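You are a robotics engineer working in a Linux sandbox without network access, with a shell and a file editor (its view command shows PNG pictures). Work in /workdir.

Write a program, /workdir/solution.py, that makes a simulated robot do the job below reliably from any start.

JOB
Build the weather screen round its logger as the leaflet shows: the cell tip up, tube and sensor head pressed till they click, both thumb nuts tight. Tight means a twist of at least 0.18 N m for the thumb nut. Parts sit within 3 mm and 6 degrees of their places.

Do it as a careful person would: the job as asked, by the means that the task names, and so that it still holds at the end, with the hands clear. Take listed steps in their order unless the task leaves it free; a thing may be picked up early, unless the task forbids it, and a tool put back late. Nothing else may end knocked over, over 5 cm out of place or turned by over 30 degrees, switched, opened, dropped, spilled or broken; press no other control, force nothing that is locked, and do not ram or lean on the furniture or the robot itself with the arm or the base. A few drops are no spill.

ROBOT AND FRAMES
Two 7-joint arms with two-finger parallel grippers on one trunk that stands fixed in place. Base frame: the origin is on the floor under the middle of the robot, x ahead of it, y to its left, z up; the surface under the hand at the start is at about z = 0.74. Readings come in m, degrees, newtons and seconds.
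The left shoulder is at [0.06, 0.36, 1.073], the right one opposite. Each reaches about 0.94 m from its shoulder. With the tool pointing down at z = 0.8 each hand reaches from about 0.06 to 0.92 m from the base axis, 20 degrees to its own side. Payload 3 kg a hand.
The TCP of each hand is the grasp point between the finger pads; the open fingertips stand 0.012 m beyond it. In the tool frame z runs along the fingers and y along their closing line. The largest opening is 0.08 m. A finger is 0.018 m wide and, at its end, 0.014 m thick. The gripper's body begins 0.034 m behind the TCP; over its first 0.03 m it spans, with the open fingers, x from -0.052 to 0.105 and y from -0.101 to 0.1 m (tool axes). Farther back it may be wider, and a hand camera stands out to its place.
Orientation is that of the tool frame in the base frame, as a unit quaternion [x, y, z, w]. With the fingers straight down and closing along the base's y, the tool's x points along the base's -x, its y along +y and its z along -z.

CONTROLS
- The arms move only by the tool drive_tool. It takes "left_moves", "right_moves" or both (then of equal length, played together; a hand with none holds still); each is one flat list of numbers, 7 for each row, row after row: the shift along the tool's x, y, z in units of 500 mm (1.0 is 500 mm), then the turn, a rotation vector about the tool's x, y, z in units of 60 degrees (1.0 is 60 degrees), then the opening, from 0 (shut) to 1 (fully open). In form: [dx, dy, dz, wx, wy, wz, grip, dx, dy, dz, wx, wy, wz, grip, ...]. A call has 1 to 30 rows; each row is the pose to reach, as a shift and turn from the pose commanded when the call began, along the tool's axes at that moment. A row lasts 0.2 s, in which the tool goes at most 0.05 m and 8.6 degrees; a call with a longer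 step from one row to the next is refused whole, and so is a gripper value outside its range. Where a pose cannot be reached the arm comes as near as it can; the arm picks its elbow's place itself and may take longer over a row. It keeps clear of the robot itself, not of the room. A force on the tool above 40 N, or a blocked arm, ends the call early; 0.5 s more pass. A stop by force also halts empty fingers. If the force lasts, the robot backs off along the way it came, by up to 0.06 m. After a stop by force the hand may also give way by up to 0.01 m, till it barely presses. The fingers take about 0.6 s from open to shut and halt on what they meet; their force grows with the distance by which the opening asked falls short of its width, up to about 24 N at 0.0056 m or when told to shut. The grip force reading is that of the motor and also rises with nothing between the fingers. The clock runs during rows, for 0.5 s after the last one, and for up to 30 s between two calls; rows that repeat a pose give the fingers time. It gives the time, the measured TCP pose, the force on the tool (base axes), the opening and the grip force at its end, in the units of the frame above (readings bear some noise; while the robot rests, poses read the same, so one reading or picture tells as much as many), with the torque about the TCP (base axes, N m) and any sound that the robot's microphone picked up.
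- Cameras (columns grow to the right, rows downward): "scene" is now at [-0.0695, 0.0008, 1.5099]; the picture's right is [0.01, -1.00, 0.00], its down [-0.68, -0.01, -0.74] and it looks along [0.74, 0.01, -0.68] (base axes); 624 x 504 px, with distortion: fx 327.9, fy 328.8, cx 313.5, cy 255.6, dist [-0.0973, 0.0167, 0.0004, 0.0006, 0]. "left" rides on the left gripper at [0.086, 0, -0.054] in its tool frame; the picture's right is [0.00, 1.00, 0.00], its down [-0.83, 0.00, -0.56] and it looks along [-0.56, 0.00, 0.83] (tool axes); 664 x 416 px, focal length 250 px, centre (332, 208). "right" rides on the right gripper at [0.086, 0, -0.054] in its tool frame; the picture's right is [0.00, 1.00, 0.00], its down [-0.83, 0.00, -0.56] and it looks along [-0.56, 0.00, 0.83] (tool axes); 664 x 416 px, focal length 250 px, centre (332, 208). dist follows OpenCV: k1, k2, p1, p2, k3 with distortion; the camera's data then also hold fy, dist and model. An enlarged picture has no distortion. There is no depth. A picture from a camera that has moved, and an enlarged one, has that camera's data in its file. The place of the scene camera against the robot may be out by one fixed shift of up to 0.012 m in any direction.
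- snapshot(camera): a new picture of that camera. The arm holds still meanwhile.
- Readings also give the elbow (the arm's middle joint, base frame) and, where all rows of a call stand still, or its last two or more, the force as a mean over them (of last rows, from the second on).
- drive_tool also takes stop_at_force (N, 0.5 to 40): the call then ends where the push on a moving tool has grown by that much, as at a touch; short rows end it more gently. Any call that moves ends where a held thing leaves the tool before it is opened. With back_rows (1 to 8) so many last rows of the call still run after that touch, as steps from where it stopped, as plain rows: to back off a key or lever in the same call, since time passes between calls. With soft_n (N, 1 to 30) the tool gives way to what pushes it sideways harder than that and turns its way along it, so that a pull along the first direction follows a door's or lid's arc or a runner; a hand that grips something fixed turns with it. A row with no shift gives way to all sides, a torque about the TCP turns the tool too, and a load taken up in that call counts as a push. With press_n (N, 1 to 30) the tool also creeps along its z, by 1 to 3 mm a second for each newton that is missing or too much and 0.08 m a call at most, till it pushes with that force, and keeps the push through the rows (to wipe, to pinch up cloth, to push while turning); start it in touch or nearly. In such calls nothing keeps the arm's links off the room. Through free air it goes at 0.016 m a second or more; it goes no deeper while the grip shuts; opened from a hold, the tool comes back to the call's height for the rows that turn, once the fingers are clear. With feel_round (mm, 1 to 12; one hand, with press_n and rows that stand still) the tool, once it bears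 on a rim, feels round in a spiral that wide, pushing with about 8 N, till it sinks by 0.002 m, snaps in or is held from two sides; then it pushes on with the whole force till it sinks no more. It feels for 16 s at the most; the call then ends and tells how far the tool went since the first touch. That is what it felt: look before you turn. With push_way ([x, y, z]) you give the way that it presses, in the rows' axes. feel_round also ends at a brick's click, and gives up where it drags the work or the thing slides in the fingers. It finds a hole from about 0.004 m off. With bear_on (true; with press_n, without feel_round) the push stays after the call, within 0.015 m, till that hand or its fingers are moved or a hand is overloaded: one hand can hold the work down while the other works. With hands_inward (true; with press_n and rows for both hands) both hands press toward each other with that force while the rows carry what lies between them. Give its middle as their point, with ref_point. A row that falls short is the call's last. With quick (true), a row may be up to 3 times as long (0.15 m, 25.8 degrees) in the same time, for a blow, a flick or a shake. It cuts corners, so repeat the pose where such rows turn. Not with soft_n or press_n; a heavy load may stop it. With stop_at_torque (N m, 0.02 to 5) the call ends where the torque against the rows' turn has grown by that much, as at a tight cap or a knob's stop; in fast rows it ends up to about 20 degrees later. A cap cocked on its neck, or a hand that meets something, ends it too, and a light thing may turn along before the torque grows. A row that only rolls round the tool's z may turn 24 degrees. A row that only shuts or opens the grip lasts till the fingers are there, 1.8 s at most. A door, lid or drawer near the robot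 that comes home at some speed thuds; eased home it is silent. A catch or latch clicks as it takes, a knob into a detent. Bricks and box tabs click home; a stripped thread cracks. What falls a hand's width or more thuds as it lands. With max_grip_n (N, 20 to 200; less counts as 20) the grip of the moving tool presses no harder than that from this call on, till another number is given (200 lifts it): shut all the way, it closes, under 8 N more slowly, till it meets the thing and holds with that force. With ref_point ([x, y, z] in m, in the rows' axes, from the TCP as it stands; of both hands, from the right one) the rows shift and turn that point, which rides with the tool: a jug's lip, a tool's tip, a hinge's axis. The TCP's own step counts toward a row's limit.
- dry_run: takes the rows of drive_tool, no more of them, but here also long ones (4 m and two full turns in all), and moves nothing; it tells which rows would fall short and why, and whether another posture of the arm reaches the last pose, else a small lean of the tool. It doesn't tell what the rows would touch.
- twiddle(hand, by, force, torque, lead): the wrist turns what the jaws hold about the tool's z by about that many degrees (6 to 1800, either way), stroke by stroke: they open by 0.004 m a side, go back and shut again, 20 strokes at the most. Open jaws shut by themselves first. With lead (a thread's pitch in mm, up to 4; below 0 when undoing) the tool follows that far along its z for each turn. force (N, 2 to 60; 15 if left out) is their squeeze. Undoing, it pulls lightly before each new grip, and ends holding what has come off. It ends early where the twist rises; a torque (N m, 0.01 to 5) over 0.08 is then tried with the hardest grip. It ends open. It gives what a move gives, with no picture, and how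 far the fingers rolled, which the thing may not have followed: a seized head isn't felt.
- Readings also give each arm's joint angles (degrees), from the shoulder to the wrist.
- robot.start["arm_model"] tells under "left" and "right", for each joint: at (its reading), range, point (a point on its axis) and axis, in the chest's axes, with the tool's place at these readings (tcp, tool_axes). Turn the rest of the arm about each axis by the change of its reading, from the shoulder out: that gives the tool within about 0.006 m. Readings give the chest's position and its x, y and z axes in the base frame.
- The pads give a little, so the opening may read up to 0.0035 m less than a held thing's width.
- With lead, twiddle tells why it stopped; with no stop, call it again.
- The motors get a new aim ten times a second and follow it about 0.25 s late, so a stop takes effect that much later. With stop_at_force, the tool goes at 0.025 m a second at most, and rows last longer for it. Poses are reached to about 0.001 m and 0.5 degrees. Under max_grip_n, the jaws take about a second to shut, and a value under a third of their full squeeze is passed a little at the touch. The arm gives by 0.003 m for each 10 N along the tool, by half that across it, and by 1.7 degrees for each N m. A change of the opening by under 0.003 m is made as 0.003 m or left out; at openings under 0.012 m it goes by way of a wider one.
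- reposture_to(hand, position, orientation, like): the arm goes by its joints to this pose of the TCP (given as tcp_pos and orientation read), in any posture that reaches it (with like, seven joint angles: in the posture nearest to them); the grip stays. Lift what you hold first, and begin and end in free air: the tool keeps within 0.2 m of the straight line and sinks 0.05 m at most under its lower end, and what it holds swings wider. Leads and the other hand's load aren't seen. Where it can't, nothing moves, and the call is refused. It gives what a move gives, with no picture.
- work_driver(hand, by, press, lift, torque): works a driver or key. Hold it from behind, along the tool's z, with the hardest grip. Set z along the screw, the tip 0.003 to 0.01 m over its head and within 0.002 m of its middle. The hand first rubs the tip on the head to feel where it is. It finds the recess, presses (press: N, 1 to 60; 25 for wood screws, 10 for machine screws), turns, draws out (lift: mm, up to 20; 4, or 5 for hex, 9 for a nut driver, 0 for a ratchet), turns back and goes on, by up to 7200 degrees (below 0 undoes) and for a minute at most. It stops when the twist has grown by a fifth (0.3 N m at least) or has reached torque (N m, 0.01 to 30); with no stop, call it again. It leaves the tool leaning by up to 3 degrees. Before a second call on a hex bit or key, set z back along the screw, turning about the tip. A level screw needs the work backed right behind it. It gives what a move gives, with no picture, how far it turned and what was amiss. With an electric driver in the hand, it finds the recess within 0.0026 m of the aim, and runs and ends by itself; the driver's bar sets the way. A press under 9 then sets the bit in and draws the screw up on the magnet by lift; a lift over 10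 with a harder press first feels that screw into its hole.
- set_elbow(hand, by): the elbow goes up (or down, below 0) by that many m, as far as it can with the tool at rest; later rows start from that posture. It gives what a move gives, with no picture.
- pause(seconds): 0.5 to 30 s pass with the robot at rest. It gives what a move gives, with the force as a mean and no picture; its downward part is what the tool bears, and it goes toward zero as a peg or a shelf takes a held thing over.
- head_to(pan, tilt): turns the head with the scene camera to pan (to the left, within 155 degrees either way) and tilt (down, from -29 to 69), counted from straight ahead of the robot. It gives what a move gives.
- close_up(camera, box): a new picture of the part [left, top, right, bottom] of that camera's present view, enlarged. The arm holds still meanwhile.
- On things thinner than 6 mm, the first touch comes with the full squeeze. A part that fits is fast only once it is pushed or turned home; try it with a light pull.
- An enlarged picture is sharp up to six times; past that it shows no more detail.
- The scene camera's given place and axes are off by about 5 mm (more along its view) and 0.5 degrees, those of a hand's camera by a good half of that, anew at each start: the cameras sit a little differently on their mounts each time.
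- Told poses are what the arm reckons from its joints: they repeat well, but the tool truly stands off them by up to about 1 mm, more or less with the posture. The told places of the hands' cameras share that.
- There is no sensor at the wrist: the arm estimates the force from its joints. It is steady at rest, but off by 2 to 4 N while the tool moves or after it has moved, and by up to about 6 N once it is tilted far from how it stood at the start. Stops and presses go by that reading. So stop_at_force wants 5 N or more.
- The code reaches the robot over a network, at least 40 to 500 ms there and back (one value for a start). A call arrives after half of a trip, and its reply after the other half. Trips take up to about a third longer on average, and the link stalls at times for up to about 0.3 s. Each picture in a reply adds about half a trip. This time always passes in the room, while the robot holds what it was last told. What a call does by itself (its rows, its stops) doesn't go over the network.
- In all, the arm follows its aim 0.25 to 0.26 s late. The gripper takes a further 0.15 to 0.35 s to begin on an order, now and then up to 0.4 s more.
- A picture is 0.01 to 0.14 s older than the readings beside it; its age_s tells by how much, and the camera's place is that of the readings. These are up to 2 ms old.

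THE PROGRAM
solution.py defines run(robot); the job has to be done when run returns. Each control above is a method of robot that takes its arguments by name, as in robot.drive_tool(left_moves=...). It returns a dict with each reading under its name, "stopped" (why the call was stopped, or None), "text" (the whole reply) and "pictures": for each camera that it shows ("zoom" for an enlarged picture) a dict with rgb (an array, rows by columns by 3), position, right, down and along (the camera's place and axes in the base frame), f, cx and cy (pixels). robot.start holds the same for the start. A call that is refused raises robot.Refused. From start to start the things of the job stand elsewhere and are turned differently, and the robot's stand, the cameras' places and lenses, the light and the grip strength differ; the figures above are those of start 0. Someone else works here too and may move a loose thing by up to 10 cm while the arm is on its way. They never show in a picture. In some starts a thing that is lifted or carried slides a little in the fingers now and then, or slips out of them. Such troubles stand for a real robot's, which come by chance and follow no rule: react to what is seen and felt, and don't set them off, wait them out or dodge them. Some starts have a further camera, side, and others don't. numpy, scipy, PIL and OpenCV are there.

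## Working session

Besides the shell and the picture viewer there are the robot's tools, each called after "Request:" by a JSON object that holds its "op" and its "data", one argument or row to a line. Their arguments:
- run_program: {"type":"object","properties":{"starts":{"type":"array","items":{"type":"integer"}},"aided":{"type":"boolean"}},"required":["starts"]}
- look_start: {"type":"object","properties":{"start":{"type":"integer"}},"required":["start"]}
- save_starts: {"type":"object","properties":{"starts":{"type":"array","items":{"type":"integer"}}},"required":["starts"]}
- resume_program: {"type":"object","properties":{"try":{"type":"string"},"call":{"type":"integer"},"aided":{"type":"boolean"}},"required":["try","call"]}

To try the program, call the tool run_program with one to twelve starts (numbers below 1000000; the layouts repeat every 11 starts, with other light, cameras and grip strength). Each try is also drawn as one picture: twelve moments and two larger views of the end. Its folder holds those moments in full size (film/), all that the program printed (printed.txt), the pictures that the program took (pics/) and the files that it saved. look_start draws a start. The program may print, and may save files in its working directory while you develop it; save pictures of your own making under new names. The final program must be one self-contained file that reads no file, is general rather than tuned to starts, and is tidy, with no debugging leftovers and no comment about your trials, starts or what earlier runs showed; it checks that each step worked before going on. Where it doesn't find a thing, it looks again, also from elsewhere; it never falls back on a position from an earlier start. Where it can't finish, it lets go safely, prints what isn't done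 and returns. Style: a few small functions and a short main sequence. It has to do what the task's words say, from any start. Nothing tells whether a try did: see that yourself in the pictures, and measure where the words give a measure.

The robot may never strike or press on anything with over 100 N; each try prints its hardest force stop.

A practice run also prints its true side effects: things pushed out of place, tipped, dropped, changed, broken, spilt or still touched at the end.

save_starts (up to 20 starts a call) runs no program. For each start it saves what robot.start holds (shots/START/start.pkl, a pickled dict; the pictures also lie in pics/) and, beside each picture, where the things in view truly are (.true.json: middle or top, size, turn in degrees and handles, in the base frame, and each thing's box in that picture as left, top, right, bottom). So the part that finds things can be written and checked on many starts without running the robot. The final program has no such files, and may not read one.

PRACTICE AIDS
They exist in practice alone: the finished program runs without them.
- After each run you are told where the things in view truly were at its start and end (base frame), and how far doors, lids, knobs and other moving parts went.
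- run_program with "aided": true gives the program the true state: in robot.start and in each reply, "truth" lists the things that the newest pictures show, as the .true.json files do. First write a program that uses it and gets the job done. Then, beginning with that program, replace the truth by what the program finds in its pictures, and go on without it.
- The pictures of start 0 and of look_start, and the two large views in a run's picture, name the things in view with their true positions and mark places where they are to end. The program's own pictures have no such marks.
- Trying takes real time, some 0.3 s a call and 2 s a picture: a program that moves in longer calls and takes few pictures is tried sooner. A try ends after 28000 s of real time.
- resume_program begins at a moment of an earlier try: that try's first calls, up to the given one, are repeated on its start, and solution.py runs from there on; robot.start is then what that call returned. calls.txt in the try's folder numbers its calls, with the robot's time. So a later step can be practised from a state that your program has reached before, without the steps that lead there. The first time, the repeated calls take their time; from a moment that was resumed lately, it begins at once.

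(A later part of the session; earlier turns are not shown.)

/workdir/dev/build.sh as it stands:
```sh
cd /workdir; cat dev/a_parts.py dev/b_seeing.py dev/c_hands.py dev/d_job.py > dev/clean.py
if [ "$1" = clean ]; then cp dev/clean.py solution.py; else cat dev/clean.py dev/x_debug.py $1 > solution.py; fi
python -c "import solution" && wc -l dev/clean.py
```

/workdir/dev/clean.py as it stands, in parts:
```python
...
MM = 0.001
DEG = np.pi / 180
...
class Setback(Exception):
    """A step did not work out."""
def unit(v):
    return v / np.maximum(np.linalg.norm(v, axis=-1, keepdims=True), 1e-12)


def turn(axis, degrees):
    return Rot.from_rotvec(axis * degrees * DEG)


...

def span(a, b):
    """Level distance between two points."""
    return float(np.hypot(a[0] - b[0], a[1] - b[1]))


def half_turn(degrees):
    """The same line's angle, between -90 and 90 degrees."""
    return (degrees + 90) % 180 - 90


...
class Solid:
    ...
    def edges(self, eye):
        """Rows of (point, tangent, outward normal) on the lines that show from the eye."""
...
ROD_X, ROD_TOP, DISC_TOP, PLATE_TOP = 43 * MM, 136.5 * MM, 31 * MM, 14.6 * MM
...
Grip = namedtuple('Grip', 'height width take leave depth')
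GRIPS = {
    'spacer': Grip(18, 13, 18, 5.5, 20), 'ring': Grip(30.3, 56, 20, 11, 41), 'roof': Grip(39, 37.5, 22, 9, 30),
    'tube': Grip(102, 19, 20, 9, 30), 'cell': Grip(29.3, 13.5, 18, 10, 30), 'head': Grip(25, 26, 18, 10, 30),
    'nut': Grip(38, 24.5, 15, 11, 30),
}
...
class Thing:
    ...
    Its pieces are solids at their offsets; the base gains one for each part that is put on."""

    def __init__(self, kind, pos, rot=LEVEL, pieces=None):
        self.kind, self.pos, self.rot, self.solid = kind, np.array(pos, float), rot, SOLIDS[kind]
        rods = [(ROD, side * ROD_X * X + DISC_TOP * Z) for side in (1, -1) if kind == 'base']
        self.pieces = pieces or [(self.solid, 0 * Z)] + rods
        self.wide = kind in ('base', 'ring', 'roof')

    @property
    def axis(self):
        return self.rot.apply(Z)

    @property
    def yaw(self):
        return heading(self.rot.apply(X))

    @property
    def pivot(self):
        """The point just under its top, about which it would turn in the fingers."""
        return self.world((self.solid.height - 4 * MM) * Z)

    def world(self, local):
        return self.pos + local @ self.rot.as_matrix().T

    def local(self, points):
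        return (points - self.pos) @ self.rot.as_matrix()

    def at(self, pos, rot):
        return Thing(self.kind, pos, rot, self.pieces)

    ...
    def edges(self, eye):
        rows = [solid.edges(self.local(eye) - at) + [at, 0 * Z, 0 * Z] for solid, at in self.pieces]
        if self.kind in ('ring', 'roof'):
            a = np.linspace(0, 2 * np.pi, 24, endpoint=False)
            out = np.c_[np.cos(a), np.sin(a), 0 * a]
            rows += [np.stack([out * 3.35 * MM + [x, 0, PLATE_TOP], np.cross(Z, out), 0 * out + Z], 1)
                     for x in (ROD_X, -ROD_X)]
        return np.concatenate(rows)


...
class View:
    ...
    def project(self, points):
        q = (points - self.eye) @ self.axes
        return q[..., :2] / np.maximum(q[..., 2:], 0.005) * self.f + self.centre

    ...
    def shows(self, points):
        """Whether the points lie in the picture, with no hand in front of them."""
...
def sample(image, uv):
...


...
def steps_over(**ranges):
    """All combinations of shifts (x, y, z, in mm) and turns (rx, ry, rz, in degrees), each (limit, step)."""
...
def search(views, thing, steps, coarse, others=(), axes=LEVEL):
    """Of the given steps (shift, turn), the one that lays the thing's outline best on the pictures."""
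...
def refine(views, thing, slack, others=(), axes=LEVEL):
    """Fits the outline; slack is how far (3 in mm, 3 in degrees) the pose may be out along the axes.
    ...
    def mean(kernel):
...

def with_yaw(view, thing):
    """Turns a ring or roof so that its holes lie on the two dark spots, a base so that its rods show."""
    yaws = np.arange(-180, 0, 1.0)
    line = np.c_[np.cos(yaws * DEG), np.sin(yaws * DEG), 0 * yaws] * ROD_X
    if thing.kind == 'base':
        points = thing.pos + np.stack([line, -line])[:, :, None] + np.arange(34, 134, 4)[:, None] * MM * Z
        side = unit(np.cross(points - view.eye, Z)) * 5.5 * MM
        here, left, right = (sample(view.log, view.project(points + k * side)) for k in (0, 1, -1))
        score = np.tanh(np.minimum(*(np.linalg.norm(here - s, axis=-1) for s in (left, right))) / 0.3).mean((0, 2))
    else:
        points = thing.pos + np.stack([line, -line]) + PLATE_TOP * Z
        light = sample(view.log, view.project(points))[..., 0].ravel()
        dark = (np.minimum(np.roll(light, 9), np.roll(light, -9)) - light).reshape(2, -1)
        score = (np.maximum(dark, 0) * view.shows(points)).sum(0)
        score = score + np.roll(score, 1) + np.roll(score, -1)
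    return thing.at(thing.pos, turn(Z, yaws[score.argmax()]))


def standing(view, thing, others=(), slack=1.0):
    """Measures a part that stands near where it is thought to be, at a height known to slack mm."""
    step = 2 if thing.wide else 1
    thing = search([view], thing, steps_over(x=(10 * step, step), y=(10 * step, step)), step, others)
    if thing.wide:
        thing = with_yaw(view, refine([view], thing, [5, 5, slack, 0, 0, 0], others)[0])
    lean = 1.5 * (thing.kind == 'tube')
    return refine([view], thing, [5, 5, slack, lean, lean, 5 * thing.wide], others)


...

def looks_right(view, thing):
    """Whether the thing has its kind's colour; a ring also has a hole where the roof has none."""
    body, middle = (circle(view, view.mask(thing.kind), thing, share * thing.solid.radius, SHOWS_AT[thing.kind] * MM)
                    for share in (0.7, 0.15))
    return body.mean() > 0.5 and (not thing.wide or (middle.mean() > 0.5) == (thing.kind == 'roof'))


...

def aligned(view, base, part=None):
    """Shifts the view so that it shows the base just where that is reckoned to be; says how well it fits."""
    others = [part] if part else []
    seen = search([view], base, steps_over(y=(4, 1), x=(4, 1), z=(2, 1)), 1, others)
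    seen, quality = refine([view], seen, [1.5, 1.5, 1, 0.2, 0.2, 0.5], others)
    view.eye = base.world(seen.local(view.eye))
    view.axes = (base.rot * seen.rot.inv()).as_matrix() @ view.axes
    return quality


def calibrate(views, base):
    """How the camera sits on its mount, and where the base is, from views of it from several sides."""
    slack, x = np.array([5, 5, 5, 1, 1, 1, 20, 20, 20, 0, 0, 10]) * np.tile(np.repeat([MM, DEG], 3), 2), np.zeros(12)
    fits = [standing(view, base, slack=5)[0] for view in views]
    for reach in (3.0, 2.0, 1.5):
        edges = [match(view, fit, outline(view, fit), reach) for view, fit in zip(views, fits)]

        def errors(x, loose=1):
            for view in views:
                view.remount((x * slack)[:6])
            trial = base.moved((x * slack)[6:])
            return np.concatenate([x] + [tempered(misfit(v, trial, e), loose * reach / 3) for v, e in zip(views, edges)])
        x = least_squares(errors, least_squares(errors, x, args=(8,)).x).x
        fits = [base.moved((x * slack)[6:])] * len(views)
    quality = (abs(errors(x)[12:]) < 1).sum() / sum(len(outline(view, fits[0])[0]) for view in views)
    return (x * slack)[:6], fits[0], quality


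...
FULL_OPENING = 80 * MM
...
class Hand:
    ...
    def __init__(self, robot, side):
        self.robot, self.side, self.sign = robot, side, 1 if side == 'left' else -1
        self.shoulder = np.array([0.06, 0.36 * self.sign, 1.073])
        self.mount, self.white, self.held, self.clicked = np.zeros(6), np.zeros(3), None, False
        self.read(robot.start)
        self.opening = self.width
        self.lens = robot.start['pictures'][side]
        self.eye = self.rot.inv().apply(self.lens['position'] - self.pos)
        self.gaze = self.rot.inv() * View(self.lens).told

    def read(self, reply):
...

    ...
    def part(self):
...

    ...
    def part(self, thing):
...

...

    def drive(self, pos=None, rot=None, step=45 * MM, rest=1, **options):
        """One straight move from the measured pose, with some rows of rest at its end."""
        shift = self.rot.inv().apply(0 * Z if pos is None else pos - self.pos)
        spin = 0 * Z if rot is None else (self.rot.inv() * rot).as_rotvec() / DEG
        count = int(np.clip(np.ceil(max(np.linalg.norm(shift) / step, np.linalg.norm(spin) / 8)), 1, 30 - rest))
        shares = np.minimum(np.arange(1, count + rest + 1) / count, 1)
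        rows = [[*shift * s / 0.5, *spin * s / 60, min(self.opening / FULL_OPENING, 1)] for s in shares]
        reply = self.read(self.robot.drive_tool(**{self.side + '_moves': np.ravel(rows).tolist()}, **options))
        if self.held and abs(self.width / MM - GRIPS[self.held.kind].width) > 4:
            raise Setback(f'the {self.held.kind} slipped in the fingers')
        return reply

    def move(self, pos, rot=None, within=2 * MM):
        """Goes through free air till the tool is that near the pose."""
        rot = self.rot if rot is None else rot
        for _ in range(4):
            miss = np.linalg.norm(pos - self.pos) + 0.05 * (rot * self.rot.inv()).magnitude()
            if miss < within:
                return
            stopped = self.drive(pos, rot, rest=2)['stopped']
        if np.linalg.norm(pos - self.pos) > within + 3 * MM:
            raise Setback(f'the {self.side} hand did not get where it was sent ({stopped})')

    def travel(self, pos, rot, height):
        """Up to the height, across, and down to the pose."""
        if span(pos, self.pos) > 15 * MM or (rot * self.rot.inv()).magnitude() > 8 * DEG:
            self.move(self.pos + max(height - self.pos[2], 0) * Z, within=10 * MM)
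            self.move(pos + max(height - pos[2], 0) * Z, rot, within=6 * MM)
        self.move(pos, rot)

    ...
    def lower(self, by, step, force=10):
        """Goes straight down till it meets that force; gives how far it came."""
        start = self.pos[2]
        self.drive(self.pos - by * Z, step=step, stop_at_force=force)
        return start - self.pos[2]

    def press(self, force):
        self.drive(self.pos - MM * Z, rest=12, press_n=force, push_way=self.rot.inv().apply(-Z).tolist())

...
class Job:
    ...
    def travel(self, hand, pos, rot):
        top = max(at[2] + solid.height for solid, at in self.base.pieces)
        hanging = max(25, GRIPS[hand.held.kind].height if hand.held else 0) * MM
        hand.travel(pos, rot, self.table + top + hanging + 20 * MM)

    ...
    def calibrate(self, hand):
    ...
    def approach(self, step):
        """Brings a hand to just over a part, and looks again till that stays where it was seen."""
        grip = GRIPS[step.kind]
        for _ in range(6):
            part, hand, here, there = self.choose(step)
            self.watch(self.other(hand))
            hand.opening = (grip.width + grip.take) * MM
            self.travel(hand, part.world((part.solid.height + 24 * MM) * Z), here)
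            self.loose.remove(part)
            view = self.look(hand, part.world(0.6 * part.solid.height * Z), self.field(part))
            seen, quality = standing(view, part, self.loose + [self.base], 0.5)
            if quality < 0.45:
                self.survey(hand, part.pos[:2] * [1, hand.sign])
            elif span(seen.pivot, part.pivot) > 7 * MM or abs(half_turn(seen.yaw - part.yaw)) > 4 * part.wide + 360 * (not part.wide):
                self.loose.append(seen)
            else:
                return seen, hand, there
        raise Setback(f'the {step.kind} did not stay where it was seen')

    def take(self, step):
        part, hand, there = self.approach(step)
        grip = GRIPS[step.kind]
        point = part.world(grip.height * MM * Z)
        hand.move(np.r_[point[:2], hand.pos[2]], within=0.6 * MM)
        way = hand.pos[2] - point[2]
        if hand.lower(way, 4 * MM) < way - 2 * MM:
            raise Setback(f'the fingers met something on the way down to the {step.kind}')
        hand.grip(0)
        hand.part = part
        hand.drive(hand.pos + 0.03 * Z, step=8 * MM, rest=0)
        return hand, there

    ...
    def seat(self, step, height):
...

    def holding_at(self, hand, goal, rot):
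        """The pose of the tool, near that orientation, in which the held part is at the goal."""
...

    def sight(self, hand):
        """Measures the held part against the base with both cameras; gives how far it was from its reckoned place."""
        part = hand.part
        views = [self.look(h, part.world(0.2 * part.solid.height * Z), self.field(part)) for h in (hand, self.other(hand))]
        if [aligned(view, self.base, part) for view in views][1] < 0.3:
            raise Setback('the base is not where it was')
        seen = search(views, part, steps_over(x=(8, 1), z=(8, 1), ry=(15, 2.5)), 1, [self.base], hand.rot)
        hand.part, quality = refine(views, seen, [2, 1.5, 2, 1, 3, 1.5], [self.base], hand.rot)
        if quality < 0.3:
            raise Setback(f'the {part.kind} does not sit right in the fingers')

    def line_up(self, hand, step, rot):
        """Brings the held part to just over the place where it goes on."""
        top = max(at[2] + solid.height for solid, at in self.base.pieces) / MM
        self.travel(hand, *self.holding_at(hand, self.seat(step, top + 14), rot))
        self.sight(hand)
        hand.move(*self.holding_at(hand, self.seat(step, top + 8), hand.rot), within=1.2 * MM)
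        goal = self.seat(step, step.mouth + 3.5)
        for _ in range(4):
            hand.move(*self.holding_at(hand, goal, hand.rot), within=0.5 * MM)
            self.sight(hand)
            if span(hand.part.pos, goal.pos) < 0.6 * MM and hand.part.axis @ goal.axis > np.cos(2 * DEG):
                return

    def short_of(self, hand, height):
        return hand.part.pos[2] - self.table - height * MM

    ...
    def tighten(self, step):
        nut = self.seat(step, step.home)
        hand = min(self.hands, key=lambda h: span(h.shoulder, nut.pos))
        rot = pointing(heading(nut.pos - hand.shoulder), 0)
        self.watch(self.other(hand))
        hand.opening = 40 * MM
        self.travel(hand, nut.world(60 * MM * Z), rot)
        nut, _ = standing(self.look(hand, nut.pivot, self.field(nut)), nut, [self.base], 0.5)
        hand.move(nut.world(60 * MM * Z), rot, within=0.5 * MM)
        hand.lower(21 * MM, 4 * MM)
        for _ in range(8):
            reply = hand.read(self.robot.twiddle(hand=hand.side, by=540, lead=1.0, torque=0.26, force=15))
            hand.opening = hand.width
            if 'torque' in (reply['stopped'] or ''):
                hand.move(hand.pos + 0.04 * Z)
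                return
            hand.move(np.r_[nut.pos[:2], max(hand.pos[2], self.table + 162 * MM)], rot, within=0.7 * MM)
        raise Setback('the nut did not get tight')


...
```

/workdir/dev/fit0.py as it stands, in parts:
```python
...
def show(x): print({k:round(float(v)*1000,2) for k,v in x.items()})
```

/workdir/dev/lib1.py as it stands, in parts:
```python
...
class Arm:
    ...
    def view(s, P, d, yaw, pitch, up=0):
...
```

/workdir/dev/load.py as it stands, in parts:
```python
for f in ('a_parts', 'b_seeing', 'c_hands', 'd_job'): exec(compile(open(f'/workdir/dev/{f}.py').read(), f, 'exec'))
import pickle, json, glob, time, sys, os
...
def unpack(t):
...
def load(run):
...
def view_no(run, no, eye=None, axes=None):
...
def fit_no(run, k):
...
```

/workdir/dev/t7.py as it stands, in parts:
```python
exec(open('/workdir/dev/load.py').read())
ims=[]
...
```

```bash
cd /workdir && cat > dev/t8.py <<'EOF'
exec(open('/workdir/dev/load.py').read())
def hole_scores(view, thing, yaws):
    a = np.linspace(0, 2 * np.pi, 16, endpoint=False)
    rim = np.c_[np.cos(a), np.sin(a), 0 * a] * np.array([2.4, 4.4])[:, None, None] * MM
    middles = np.c_[np.cos(yaws * DEG), np.sin(yaws * DEG), 0 * yaws] * ROD_X + PLATE_TOP * Z
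    points = thing.world(middles[:, None, None] + rim)
    inner, outer = sample(view.log, view.project(points)).transpose(1, 0, 2, 3)
    plate = np.median(outer, 1, keepdims=True)
    spot, noise = (np.tanh(np.linalg.norm(c - plate, axis=-1) / 0.2).mean(1) for c in (inner, outer))
    return np.maximum(spot - 1.5 * noise, 0) * view.shows(points).all((1, 2))
run_ = sys.argv[1]
import matplotlib; matplotlib.use('Agg'); import matplotlib.pyplot as plt
fits = [k for k, f in enumerate(load(run_)['fits']) if f['thing'][0] in ('ring', 'roof') and f['why'] in ('sight', 'standing')]
fig, ax = plt.subplots(len(fits), 1, figsize=(10, 0.6 * len(fits)))
for k, a in zip(fits, ax):
    views, t, others, f = fit_no(run_, k)
    yaws = np.arange(-90, 270, 0.5)
    s = np.array([hole_scores(v, t, yaws) for v in views]).reshape(len(views), 2, -1)
    tot = s.sum((0, 1)); b = tot.argmax()
    print(k, f['why'], 'best %.1f' % yaws[b], np.round(s[:, :, b].ravel() * 100), 'second %.2f' % tot[abs(yaws[:360] - yaws[b]) > 8].max(), 'each', [yaws[x.argmax()] for x in s.reshape(-1, 360) if x[b] > 0.05])
EOF
sed -i '/matplotlib/d; s/^fig, ax.*//; s/for k, a in zip(fits, ax)/for k in fits/' dev/t8.py; python dev/t8.py 013_start25
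```

```text
35 standing best 0.0 [46. 70.] second 0.02 each [np.float64(0.5), np.float64(0.0)]
36 standing best 0.5 [60. 60.] second 0.02 each [np.float64(0.5), np.float64(0.0)]
39 sight best -0.5 [ 0. 22. 62.  0.] second 0.04 each [np.float64(-0.5), np.float64(-1.0)]
42 sight best 0.0 [ 0. 14. 73.  0.] second 0.08 each [np.float64(1.0), np.float64(-0.5)]
69 standing best 0.0 [77. 62.] second 0.00 each [np.float64(0.0), np.float64(0.0)]
70 standing best 0.0 [75. 62.] second 0.00 each [np.float64(0.0), np.float64(0.0)]
73 sight best -0.5 [ 0. 17. 83.  0.] second 0.04 each [np.float64(0.0), np.float64(-0.5)]
76 sight best 0.0 [ 0. 33. 80.  0.] second 0.04 each [np.float64(-1.0), np.float64(0.0)]
100 standing best 0.5 [72. 58.] second 0.02 each [np.float64(0.5), np.float64(-0.5)]
101 standing best 0.0 [65. 63.] second 0.02 each [np.float64(0.5), np.float64(0.0)]
104 sight best -0.5 [ 0. 21. 77.  0.] second 0.03 each [np.float64(0.0), np.float64(-0.5)]
107 sight best -0.5 [ 0.  7. 80.  0.] second 0.03 each [np.float64(-2.5), np.float64(-0.5)]
110 sight best -0.5 [ 0. 17. 80.  0.] second 0.06 each [np.float64(0.0), np.float64(-0.5)]
113 sight best 0.0 [ 0. 15. 74.  0.] second 0.04 each [np.float64(0.0), np.float64(-0.5)]
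143 standing best 0.5 [71. 51.] second 0.00 each [np.float64(0.5), np.float64(0.5)]
144 standing best 0.5 [66. 51.] second 0.00 each [np.float64(0.5), np.float64(0.5)]
147 sight best -0.5 [ 0. 19. 70.  0.] second 0.04 each [np.float64(-0.5), np.float64(-0.5)]
150 sight best -7.0 [ 0. 15. 75.  0.] second 0.04 each [np.float64(-8.0), np.float64(-7.0)]
153 sight best -9.0 [ 0. 11. 84.  0.] second 0.05 each [np.float64(-10.0), np.float64(-9.0)]
156 sight best -9.0 [ 0.  5. 70.  0.] second 0.03 each [np.float64(-10.0), np.float64(-9.0)]
159 sight best -9.0 [ 0.  3. 81.  0.] second 0.00 each [np.float64(-9.0)]
162 sight best -8.5 [ 0. 15. 84.  0.] second 0.01 each [np.float64(-9.0), np.float64(-8.5)]
165 sight best -9.0 [ 0. 14. 83.  0.] second 0.02 each [np.float64(-9.5), np.float64(-9.0)]
168 sight best -9.0 [ 0.  5. 76.  0.] second 0.03 each [np.float64(-9.0)]
171 sight best -9.5 [ 0.  8. 75.  0.] second 0.10 each [np.float64(29.5), np.float64(-9.5)]
174 sight best -9.0 [ 0.  7. 79.  0.] second 0.02 each [np.float64(-9.0), np.float64(-9.0)]
177 sight best -9.5 [ 0.  5. 59.  0.] second 0.03 each [np.float64(-8.5), np.float64(-9.5)]
180 sight best -9.0 [ 0.  5. 81.  0.] second 0.04 each [np.float64(-9.0)]
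183 sight best -9.0 [ 0.  4. 74.  0.] second 0.02 each [np.float64(-9.0)]
186 sight best -9.0 [ 0.  2. 81.  0.] second 0.04 each [np.float64(-9.0)]
```

```bash
cd /workdir && grep -n -E "STEP|heard|#" runs/013_start25/log.txt | cut -c1-170
```

```text
15:  59.7 STEP 0 Step(kind='spacer', x=-43, home=31.0, mouth=136.5) call 41
29:  86.7    #61 right [774.8  24.6 876.4] w 18.5 F [-0.1, 0.3, 1.3] ['heard: thud']
33:  87.8 STEP 1 Step(kind='spacer', x=43, home=31.0, mouth=136.5) call 63
59: 122.5    #97 right [765.4 -60.1 875.3] w 18.5 F [0.4, -0.5, 0.7] ['heard: thud']
63: 123.7 STEP 2 Step(kind='ring', x=0, home=35.0, mouth=124.3) call 99
81: 155.6 STEP 3 Step(kind='spacer', x=-43, home=49.3, mouth=136.5) call 124
98: 187.2 STEP 4 Step(kind='spacer', x=43, home=49.3, mouth=136.5) call 150
123: 223.1 STEP 5 Step(kind='ring', x=0, home=53.3, mouth=124.3) call 184
141: 258.4 STEP 6 Step(kind='spacer', x=-43, home=67.6, mouth=136.5) call 212
162: 296.1 STEP 7 Step(kind='spacer', x=43, home=67.6, mouth=136.5) call 244
179: 324.6 STEP 8 Step(kind='ring', x=0, home=71.6, mouth=124.3) call 268
205: 369.9 STEP 9 Step(kind='spacer', x=-43, home=85.9, mouth=136.5) call 306
234: 418.2 STEP 10 Step(kind='spacer', x=43, home=85.9, mouth=136.5) call 350
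251: 447.7 STEP 11 Step(kind='ring', x=0, home=89.9, mouth=124.3) call 374
```

```bash
cd /workdir && python - <<'EOF'
import re
def sub(path, old, new, count=1):
    s = open(path).read(); assert old in s, (path, old[:60]); open(path, 'w').write(s.replace(old, new, count))
def between(path, a, b, new):
    s = open(path).read(); i = s.index(a); j = s.index(b, i) if b else len(s); open(path, 'w').write(s[:i] + new + s[j:])
A, B, C, D = (f'dev/{n}.py' for n in ('a_parts', 'b_seeing', 'c_hands', 'd_job'))
sub(A, "Grip(18, 13, 18, 5.5, 20)", "Grip(18, 13, 18, 5.5, 40)")
between(A, "        rows = [solid.edges(self.local(eye) - at)", None, """        return np.concatenate([solid.edges(self.local(eye) - at) + [at, 0 * Z, 0 * Z] for solid, at in self.pieces])


""")
sub(A, '''def span(a, b):''', '''def round_z(count):
    """So many level directions, evenly spread."""
    a = np.linspace(0, 2 * np.pi, count, endpoint=False)
    return np.c_[np.cos(a), np.sin(a), 0 * a]


def span(a, b):''')
between(B, "def with_yaw(", "def looks_right(", '''def with_rods(view, base):
    """Turns the base so that its rods lie on the two upright streaks."""
    points = base.pos + round_z(360)[:, None] * ROD_X + np.arange(34, 134, 4)[:, None] * MM * Z
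    side = unit(np.cross(points - view.eye, Z)) * 5.5 * MM
    here, left, right = (sample(view.log, view.project(points + k * side)) for k in (0, 1, -1))
    streak = np.tanh(np.minimum(*(np.linalg.norm(here - s, axis=-1) for s in (left, right))) / 0.3)
    return base.at(base.pos, turn(Z, streak.mean(1).reshape(2, -1).sum(0).argmax() - 180))


def with_holes(views, thing):
    """Turns a ring or roof about its axis so that its holes lie on the spots in its plain top, if any show."""
    rims = round_z(16) * np.array([2.4, 4.4])[:, None, None] * MM
    points = thing.world(round_z(720)[:, None, None] * ROD_X + PLATE_TOP * Z + rims)
    score = 0
    for view in views:
        inner, outer = sample(view.log, view.project(points)).transpose(1, 0, 2, 3)
        plain = np.median(outer, 1, keepdims=True)
        spot, clutter = (np.tanh(np.linalg.norm(c - plain, axis=-1) / 0.2).mean(1) for c in (inner, outer))
        score += (np.maximum(spot - 1.5 * clutter, 0) * view.shows(points).all((1, 2))).reshape(2, -1).sum(0)
    if score.max() < 0.15:
        return thing
    near = score.argmax() + np.arange(-6, 7)
    yaw = np.average(near / 2, weights=np.maximum(score[near % 360] - score.max() / 2, 0))
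    return thing.at(thing.pos, thing.rot * turn(Z, half_turn(yaw)))


def standing(view, thing, others=(), slack=1.0):
    """Measures a part that stands near where it is thought to be, at a height known to slack mm."""
    step, lean = 2 if thing.wide else 1, 1.5 * (thing.kind == 'tube')
    thing = search([view], thing, steps_over(x=(10 * step, step), y=(10 * step, step)), step, others)
    thing, quality = refine([view], thing, [5, 5, slack, lean, lean, 0], others)
    if thing.kind == 'base':
        return refine([view], with_rods(view, thing), [5, 5, slack, 0, 0, 5], others)
    return with_holes([view], thing) if thing.wide else thing, quality


def circle(view, image, thing, radius, height):
    """The image's values on a level circle round the thing's axis."""
    return sample(image, view.project(thing.world(round_z(24) * radius + height * Z)))


''')
between(B, "def aligned(", "def calibrate(", '''def aligned(view, base, part):
    """Shifts the view across its line of sight so that it shows the base, round the part, just where that is
    reckoned to be; says how well it fits."""
    axes = Rot.align_vectors([part.pos - view.eye], [Z])[0]
    seen, quality = refine([view], base, [1, 1, 0.2, 0.1, 0.1, 0.1], [part], axes)
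    view.eye = base.world(seen.local(view.eye))
    view.axes = (base.rot * seen.rot.inv()).as_matrix() @ view.axes
    return quality


''')
sub(C, "        self.opening = self.width\n", "        self.opening, self.aim = self.width, self.pos\n")
between(C, "    def drive(", "    def travel(", '''    def drive(self, pos=None, rot=None, step=45 * MM, rest=1, **options):
        """One straight move, with some rows of rest at its end. The arm stops a little off the place that it
        is sent to, its aim, from which the next move counts."""
        pos = self.aim if pos is None else pos
        shift = self.rot.inv().apply(pos - self.aim)
        spin = 0 * Z if rot is None else (self.rot.inv() * rot).as_rotvec() / DEG
        count = int(np.clip(np.ceil(max(np.linalg.norm(shift) / step, np.linalg.norm(spin) / 8)), 1, 30 - rest))
        shares = np.minimum(np.arange(1, count + rest + 1) / count, 1)
        rows = [[*shift * s / 0.5, *spin * s / 60, min(self.opening / FULL_OPENING, 1)] for s in shares]
        reply = self.read(self.robot.drive_tool(**{self.side + '_moves': np.ravel(rows).tolist()}, **options))
        self.aim = (pos + self.pos) / 2 if np.linalg.norm(pos - self.pos) < 1.3 * MM else self.pos
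        if self.held and abs(self.width / MM - GRIPS[self.held.kind].width) > 4:
            kind, self.held = self.held.kind, None
            raise Setback(f'the {kind} slipped out of the fingers')
        return reply

    def move(self, pos, rot=None, within=2 * MM):
        """Goes through free air till the tool is that near the pose."""
        rot = self.rot if rot is None else rot
        for _ in range(4):
            if np.linalg.norm(pos - self.pos) + 0.03 * (rot * self.rot.inv()).magnitude() < within:
                return
            stopped = self.drive(pos, rot, rest=2)['stopped']
        if np.linalg.norm(pos - self.pos) > within + 3 * MM:
            raise Setback(f'the {self.side} hand did not get where it was sent ({stopped})')

''')
sub(C, "self.drive(self.pos - by * Z, step=step", "self.drive(self.aim - by * Z, step=step")
sub(C, "self.drive(self.pos - MM * Z, rest=12", "self.drive(self.aim - MM * Z, rest=12")
sub(D, " > 4 * part.wide + 360 * (not part.wide):", " > 4:")
sub(D, "hand.move(np.r_[point[:2], hand.pos[2]], within=0.6 * MM)", "hand.move(np.r_[point[:2], hand.pos[2] - 4 * MM], within=1.1 * MM)")
between(D, "        seen = search(views, part, steps_over(x=(8, 1)", "    def short_of(", '''        seen = search(views, part, steps_over(x=(8, 1), z=(8, 1), ry=(15, 2.5)), 1, [self.base], hand.rot)
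        seen, quality = refine(views, seen, [2, 1.5, 2, 0.7, 3, 0.7], [self.base], hand.rot)
        if quality < 0.3:
            raise Setback(f'the {part.kind} does not sit right in the fingers')
        hand.part = with_holes(views, seen) if seen.wide else seen

    def line_up(self, hand, step, rot):
        """Brings the held part to just over the place where it goes on."""
        hover = self.seat(step, self.base.top / MM + 12)
        self.travel(hand, *self.holding_at(hand, hover, rot))
        for _ in range(4):
            self.sight(hand)
            pos, rot = self.holding_at(hand, hover, hand.rot)
            if np.linalg.norm(pos - hand.pos) < 2.5 * MM and (rot * hand.rot.inv()).magnitude() < 3 * DEG:
                break
            hand.move(pos, rot, within=1.2 * MM)
        hand.move(*self.holding_at(hand, self.seat(step, step.mouth + 4), hand.rot), within=1.1 * MM)

''')
sub(D, """        top = max(at[2] + solid.height for solid, at in self.base.pieces)
""", "")
sub(D, "self.table + top + hanging", "self.table + self.base.top + hanging")
sub(A, '''    @property
    def pivot(self):''', '''    @property
    def top(self):
        return max(at[2] + solid.height for solid, at in self.pieces)

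    @property
    def pivot(self):''')
sub(D, "hand.move(nut.world(60 * MM * Z), rot, within=0.5 * MM)\n        hand.lower(21 * MM, 4 * MM)", "hand.move(nut.world(55 * MM * Z), rot, within=1.1 * MM)\n        hand.lower(16 * MM, 4 * MM)")
sub(D, "hand.opening = hand.width\n", "hand.opening, hand.aim = hand.width, hand.pos\n")
sub(D, "rot, within=0.7 * MM)", "rot, within=1.1 * MM)")
EOF
sh dev/build.sh && cat > dev/t9.py <<'EOF'
exec(open('/workdir/dev/load.py').read())
run_ = sys.argv[1]
for k, f in enumerate(load(run_)['fits']):
    if f['why'] != 'sight': continue
    views = [view_no(run_, v[0]) for v in f['views']]
    base = unpack(f['others'][0]); old = unpack(f['thing'])
    e0 = [v.eye.copy() for v in views]
    q = [aligned(v, base, old) for v in views]
    rot = Rot.from_matrix(views[0].axes)
    hrot = [h[1] for h in views[0].hands if np.linalg.norm(h[0] - old.pos) < 0.15][0]
    seen = search(views, old, steps_over(x=(8, 1), z=(8, 1), ry=(15, 2.5)), 1, [base], hrot)
    seen, quality = refine(views, seen, [2, 1.5, 2, 0.7, 3, 0.7], [base], hrot)
    hpos = [h[0] for h in views[0].hands if np.linalg.norm(h[0] - old.pos) < 0.15][0]
    print(k, old.kind, np.round(q, 2) * 100, [(v.eye - e) * 1000 for v, e in zip(views, e0)], 'q %.2f' % quality, base.local(seen.pos) * 1000, 'in hand', hrot.inv().apply(seen.pos - hpos) * 1000, hrot.inv().apply(seen.axis) / DEG)
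EOF
python dev/t9.py 013_start22; python dev/t9.py 013_start25 | head -20
```

```text
852 dev/clean.py
11 spacer [89. 77.] [array([ 0.4, -0.7, -0.3]), array([0.6, 0. , 0.9])] q 0.74 [-43.1   3.1 150. ] in hand [ 2.5 -0.3 18.3] [ -7.2  -0.3 -56.8]
14 spacer [94. 82.] [array([ 0.3, -0.4, -0.2]), array([-0.3,  0.2, -0.6])] q 0.83 [-44.7   4.5 136.9] in hand [ 3.7 -0.5 17.7] [-12.4   0.5 -55.9]
17 spacer [94. 80.] [array([ 0.3, -0.4, -0.3]), array([-0.2,  0.1, -0.4])] q 0.83 [-42.8  -1.  139.8] in hand [ 3.9 -0.3 18. ] [-12.3   0.3 -56. ]
20 spacer [89. 79.] [array([ 0.4, -0.4, -0.1]), array([-0.2,  0.1, -0.4])] q 0.87 [-44.9   4.7 136.9] in hand [ 3.6 -0.3 17.8] [-12.4   0.7 -55.9]
23 spacer [86. 81.] [array([ 0.3, -0.3, -0.1]), array([-0.3,  0.1, -0.5])] q 0.87 [-44.1   3.4 137.8] in hand [ 3.7 -0.2 18. ] [-12.4   0.1 -55.9]
26 spacer [90. 83.] [array([ 0.3, -0.4, -0.1]), array([ 0.6, -0.1,  1. ])] q 0.88 [-43.3   1.  149.6] in hand [ 3.6 -0.5 18. ] [-12.4  -0.  -55.9]
29 spacer [87. 80.] [array([ 0.8, -0. ,  0.9]), array([-0.3,  0.1, -0.6])] q 0.85 [-43.8  -0.1 140.9] in hand [ 2.8 -0.2 16.9] [-12.5  -0.5 -55.9]
11 spacer [72. 81.] [array([-0.1,  0.3,  0. ]), array([ 0.3, -0.2,  0.5])] q 0.92 [-43.1   0.4 150. ] in hand [ 3.   0.6 18.3] [ -8.1  -0.3 -56.7]
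14 spacer [50. 80.] [array([-0.1, -0.2, -0.1]), array([ 0.3, -0. ,  0.3])] q 0.92 [-43.3   0.2 139.9] in hand [ 2.8  0.5 18.4] [ -7.9  -0.7 -56.7]
20 spacer [89. 93.] [array([-0. ,  0.7, -0.2]), array([ 0.1, -0.2,  0.3])] q 0.91 [ 42.5   0.  150.5] in hand [ 4.7  0.5 17.8] [-13.8  -2.1 -55.6]
23 spacer [88. 87.] [array([0.1, 0.7, 0.2]), array([ 0.2, -0.1,  0.3])] q 0.88 [ 42.3  -0.2 140.2] in hand [ 4.5  0.3 17.6] [-11.8  -0.5 -56.1]
26 spacer [88. 86.] [array([-0.1,  0.7, -0.1]), array([ 0.1, -0.3,  0.4])] q 0.92 [ 43.2   0.2 140.1] in hand [ 4.8  0.4 17.6] [-12.9  -1.9 -55.8]
29 spacer [83. 88.] [array([0.5, 0.7, 1.4]), array([ 0.1, -0.2,  0.3])] q 0.84 [ 42.6   0.6 141.3] in hand [ 3.7  0.3 16.5] [-12.1  -0.9 -56. ]
32 spacer [82. 84.] [array([0.1, 0.6, 0.1]), array([ 0.1, -0.2,  0.3])] q 0.86 [ 42.4   0.7 139.9] in hand [ 4.3  0.2 17.6] [-12.   -0.3 -56. ]
39 ring [36. 56.] [array([-0. , -0.7,  0.6]), array([-0.7,  0.5, -0.7])] q 0.58 [  0.4  -0.1 150.4] in hand [ 7.9 -0.3 30.4] [-14.9  -0.1 -55.3]
42 ring [52. 76.] [array([-0.3, -0.5,  0. ]), array([-0.4, -0.2, -0.9])] q 0.77 [  0.1  -0.3 128. ] in hand [ 7.9 -0.1 30.2] [-15.1  -0.1 -55.3]
48 spacer [73. 91.] [array([-0.2,  0.3, -0.1]), array([0.7, 0.2, 0.7])] q 0.91 [-43.5   0.4 149.9] in hand [ 2.9  0.3 18. ] [ -8.8  -1.4 -56.6]
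51 spacer [87. 77.] [array([-0.1,  0.3,  0.1]), array([0.5, 0.3, 0.4])] q 0.88 [-42.6   0.1 139.8] in hand [ 2.7  0.3 18. ] [ -7.6   0.4 -56.8]
57 spacer [76. 94.] [array([ 0.3,  0.9, -0.1]), array([0.3, 0.1, 0.3])] q 0.94 [ 42.4   0.5 150.6] in hand [ 2.8  0.5 17.7] [ -8.7  -2.4 -56.6]
60 spacer [73. 91.] [array([-0. ,  0.7, -0.3]), array([0.5, 0.4, 0.3])] q 0.80 [ 43.4  -0.3 140. ] in hand [ 3.4  0.6 17.7] [-12.3  -3.8 -55.8]
63 spacer [77. 92.] [array([-0. ,  0.7, -0.3]), array([0.4, 0.3, 0.2])] q 0.91 [ 42.7   0.8 140.4] in hand [ 2.7  0.5 18. ] [ -7.4  -1.4 -56.8]
66 spacer [68. 91.] [array([-0.1,  0.7, -0.3]), array([0.4, 0.1, 0.3])] q 0.70 [ 42.8  -0.2 140.5] in hand [ 3.2  0.5 17.8] [ -9.1  -2.9 -56.5]
73 ring [56. 61.] [array([-0. , -0.6,  0.6]), array([-0.3,  0.3, -0.4])] q 0.63 [ -0.2   0.4 150.5] in hand [ 7.3 -0.4 28.9] [-14.9  -0.1 -55.3]
76 ring [52. 73.] [array([-0.3, -0.7,  0.5]), array([-0.6,  0.2, -0.7])] q 0.56 [  0.2  -0.1 127. ] in hand [ 7.9 -0.3 29.4] [-14.9  -0.1 -55.3]
82 spacer [72. 71.] [array([0. , 0.1, 0.2]), array([ 0.4, -0. ,  0.4])] q 0.92 [-43.2   1.2 150.7] in hand [ 4.3  0.4 17.8] [-12.4  -0.2 -55.9]
85 spacer [86. 64.] [array([-0.1,  0.1, -0.1]), array([0.3, 0.1, 0.1])] q 0.92 [-42.7  -0.6 139.5] in hand [ 4.2  0.3 17.8] [-13.    1.3 -55.8]
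88 spacer [85. 66.] [array([-0.1,  0.2, -0.1]), array([0.3, 0.2, 0.1])] q 0.95 [-42.8  -0.2 140.3] in hand [ 4.4  0.2 17.9] [-13.    1.6 -55.8]
```

Request:
{"op": "run_program", "data": {
  "starts": [22,25,28]
}}

```text
start 22: the program ran to its end; ended at 1190 s after 540 calls; force stops 0; side effects: none; picture: runs/015_start22/film.png
truly, at the start (base frame, m): screen base middle [0.764, -0.023, 0.808], turned -74.0 degrees; louvre ring middle [0.648, 0.175, 0.752], turned -85.0 degrees; louvre ring middle [0.671, 0.38, 0.752], turned -109.0 degrees; louvre ring middle [0.82, 0.162, 0.752], turned -72.0 degrees; louvre ring middle [0.86, 0.354, 0.752], turned -105.0 degrees; screen roof middle [0.806, -0.226, 0.759], turned -79.0 degrees; spacer middle [0.603, -0.176, 0.757], turned -87.0 degrees; spacer middle [0.606, -0.226, 0.757], turned -87.0 degrees; spacer middle [0.61, -0.276, 0.757], turned -87.0 degrees; spacer middle [0.613, -0.326, 0.757], turned -87.0 degrees; spacer middle [0.616, -0.375, 0.757], turned -87.0 degrees; spacer middle [0.653, -0.173, 0.757], turned -87.0 degrees; spacer middle [0.656, -0.223, 0.757], turned -87.0 degrees; spacer middle [0.659, -0.273, 0.757], turned -87.0 degrees; spacer middle [0.662, -0.323, 0.757], turned -87.0 degrees; spacer middle [0.665, -0.372, 0.757], turned -87.0 degrees
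truly, at the end (base frame, m): screen base middle [0.764, -0.023, 0.808], turned -75.0 degrees; louvre ring middle [0.764, -0.022, 0.805], turned -74.0 degrees; louvre ring middle [0.764, -0.023, 0.842], turned -74.0 degrees; louvre ring middle [0.764, -0.023, 0.787], turned -74.0 degrees; louvre ring middle [0.764, -0.023, 0.824], turned -75.0 degrees; screen roof middle [0.764, -0.022, 0.868], turned -76.0 degrees; spacer middle [0.775, -0.064, 0.779], turned -64.0 degrees; spacer middle [0.775, -0.064, 0.797], turned -65.0 degrees; spacer middle [0.775, -0.065, 0.816], turned -69.0 degrees; spacer middle [0.752, 0.019, 0.853], turned -7.0 degrees; spacer middle [0.775, -0.064, 0.853], turned -168.0 degrees; spacer middle [0.752, 0.019, 0.779], turned -54.0 degrees; spacer middle [0.752, 0.018, 0.816], turned -55.0 degrees; spacer middle [0.752, 0.018, 0.834], turned -57.0 degrees; spacer middle [0.775, -0.064, 0.834], turned -65.0 degrees; logger cell middle [0.764, -0.022, 0.863], turned -61.0 degrees
The weather screen is built.
cpu 51 []

start 25: the program ran to its end; ended at 998 s after 485 calls; force stops 0; side effects: none; picture: runs/015_start25/film.png
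truly, at the start (base frame, m): screen base middle [0.77, -0.018, 0.808], turned -96.0 degrees; louvre ring middle [0.649, 0.16, 0.752], turned -82.0 degrees; louvre ring middle [0.669, 0.331, 0.752], turned -102.0 degrees; louvre ring middle [0.839, 0.166, 0.752], turned -78.0 degrees; louvre ring middle [0.856, 0.366, 0.752], turned -94.0 degrees; screen roof middle [0.848, -0.204, 0.759], turned -90.0 degrees; spacer middle [0.643, -0.163, 0.757], turned -100.0 degrees; spacer middle [0.634, -0.213, 0.757], turned -100.0 degrees; spacer middle [0.625, -0.262, 0.757], turned -100.0 degrees; spacer middle [0.616, -0.311, 0.757], turned -100.0 degrees; spacer middle [0.607, -0.36, 0.757], turned -100.0 degrees; spacer middle [0.693, -0.172, 0.757], turned -100.0 degrees; spacer middle [0.683, -0.222, 0.757], turned -100.0 degrees; spacer middle [0.674, -0.271, 0.757], turned -100.0 degrees; spacer middle [0.665, -0.32, 0.757], turned -100.0 degrees; spacer middle [0.656, -0.369, 0.757], turned -100.0 degrees
truly, at the end (base frame, m): screen base middle [0.769, -0.018, 0.808], turned -96.0 degrees; louvre ring middle [0.77, -0.018, 0.805], turned -96.0 degrees; louvre ring middle [0.769, -0.018, 0.824], turned -96.0 degrees; louvre ring middle [0.769, -0.017, 0.787], turned -96.0 degrees; louvre ring middle [0.769, -0.018, 0.842], turned -97.0 degrees; screen roof middle [0.77, -0.017, 0.868], turned -97.0 degrees; spacer middle [0.764, -0.061, 0.779], turned -114.0 degrees; spacer middle [0.765, -0.061, 0.797], turned -110.0 degrees; spacer middle [0.764, -0.06, 0.816], turned -109.0 degrees; spacer middle [0.773, 0.025, 0.779], turned -101.0 degrees; spacer middle [0.774, 0.025, 0.797], turned -101.0 degrees; spacer middle [0.774, 0.025, 0.816], turned -60.0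 degrees; logger cell middle [0.769, -0.018, 0.863], turned -93.0 degrees; thumb nut middle [0.774, 0.025, 0.882], turned -108.0 degrees; thumb nut middle [0.764, -0.06, 0.882], turned -120.0 degrees; spacer board middle [0.649, -0.265, 0.747], turned -100.0 degrees
The weather screen is built.
cpu 25 []

start 28: the program ran to its end; ended at 1029 s after 482 calls; force stops 0; side effects: none; picture: runs/015_start28/film.png
truly, at the start (base frame, m): screen base middle [0.788, -0.02, 0.808], turned -79.0 degrees; louvre ring middle [0.667, 0.161, 0.752], turned -81.0 degrees; louvre ring middle [0.666, 0.337, 0.752], turned -98.0 degrees; louvre ring middle [0.845, 0.17, 0.752], turned -70.0 degrees; louvre ring middle [0.826, 0.366, 0.752], turned -83.0 degrees; screen roof middle [0.808, -0.203, 0.759], turned -77.0 degrees; spacer middle [0.607, -0.129, 0.757], turned -88.0 degrees; spacer middle [0.609, -0.179, 0.757], turned -88.0 degrees; spacer middle [0.611, -0.229, 0.757], turned -88.0 degrees; spacer middle [0.613, -0.279, 0.757], turned -88.0 degrees; spacer middle [0.615, -0.329, 0.757], turned -88.0 degrees; spacer middle [0.657, -0.127, 0.757], turned -88.0 degrees; spacer middle [0.659, -0.177, 0.757], turned -88.0 degrees; spacer middle [0.661, -0.227, 0.757], turned -88.0 degrees; spacer middle [0.663, -0.277, 0.757], turned -88.0 degrees; spacer middle [0.665, -0.327, 0.757], turned -88.0 degrees
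truly, at the end (base frame, m): screen base middle [0.788, -0.018, 0.808], turned -78.0 degrees; louvre ring middle [0.789, -0.018, 0.805], turned -78.0 degrees; louvre ring middle [0.789, -0.018, 0.824], turned -77.0 degrees; louvre ring middle [0.789, -0.018, 0.787], turned -78.0 degrees; louvre ring middle [0.789, -0.018, 0.842], turned -77.0 degrees; screen roof middle [0.789, -0.018, 0.868], turned -78.0 degrees; spacer middle [0.78, 0.024, 0.797], turned -110.0 degrees; spacer middle [0.797, -0.06, 0.797], turned -110.0 degrees; spacer middle [0.797, -0.06, 0.816], turned -63.0 degrees; spacer middle [0.798, -0.06, 0.834], turned -62.0 degrees; spacer middle [0.779, 0.024, 0.779], turned -110.0 degrees; spacer middle [0.797, -0.059, 0.779], turned -66.0 degrees; spacer middle [0.78, 0.024, 0.816], turned -64.0 degrees; spacer middle [0.779, 0.024, 0.834], turned -64.0 degrees; logger cell middle [0.789, -0.018, 0.863], turned -38.0 degrees; logger tube middle [0.788, -0.018, 0.818], turned -37.0 degrees
The weather screen is built.
cpu 27 []
```

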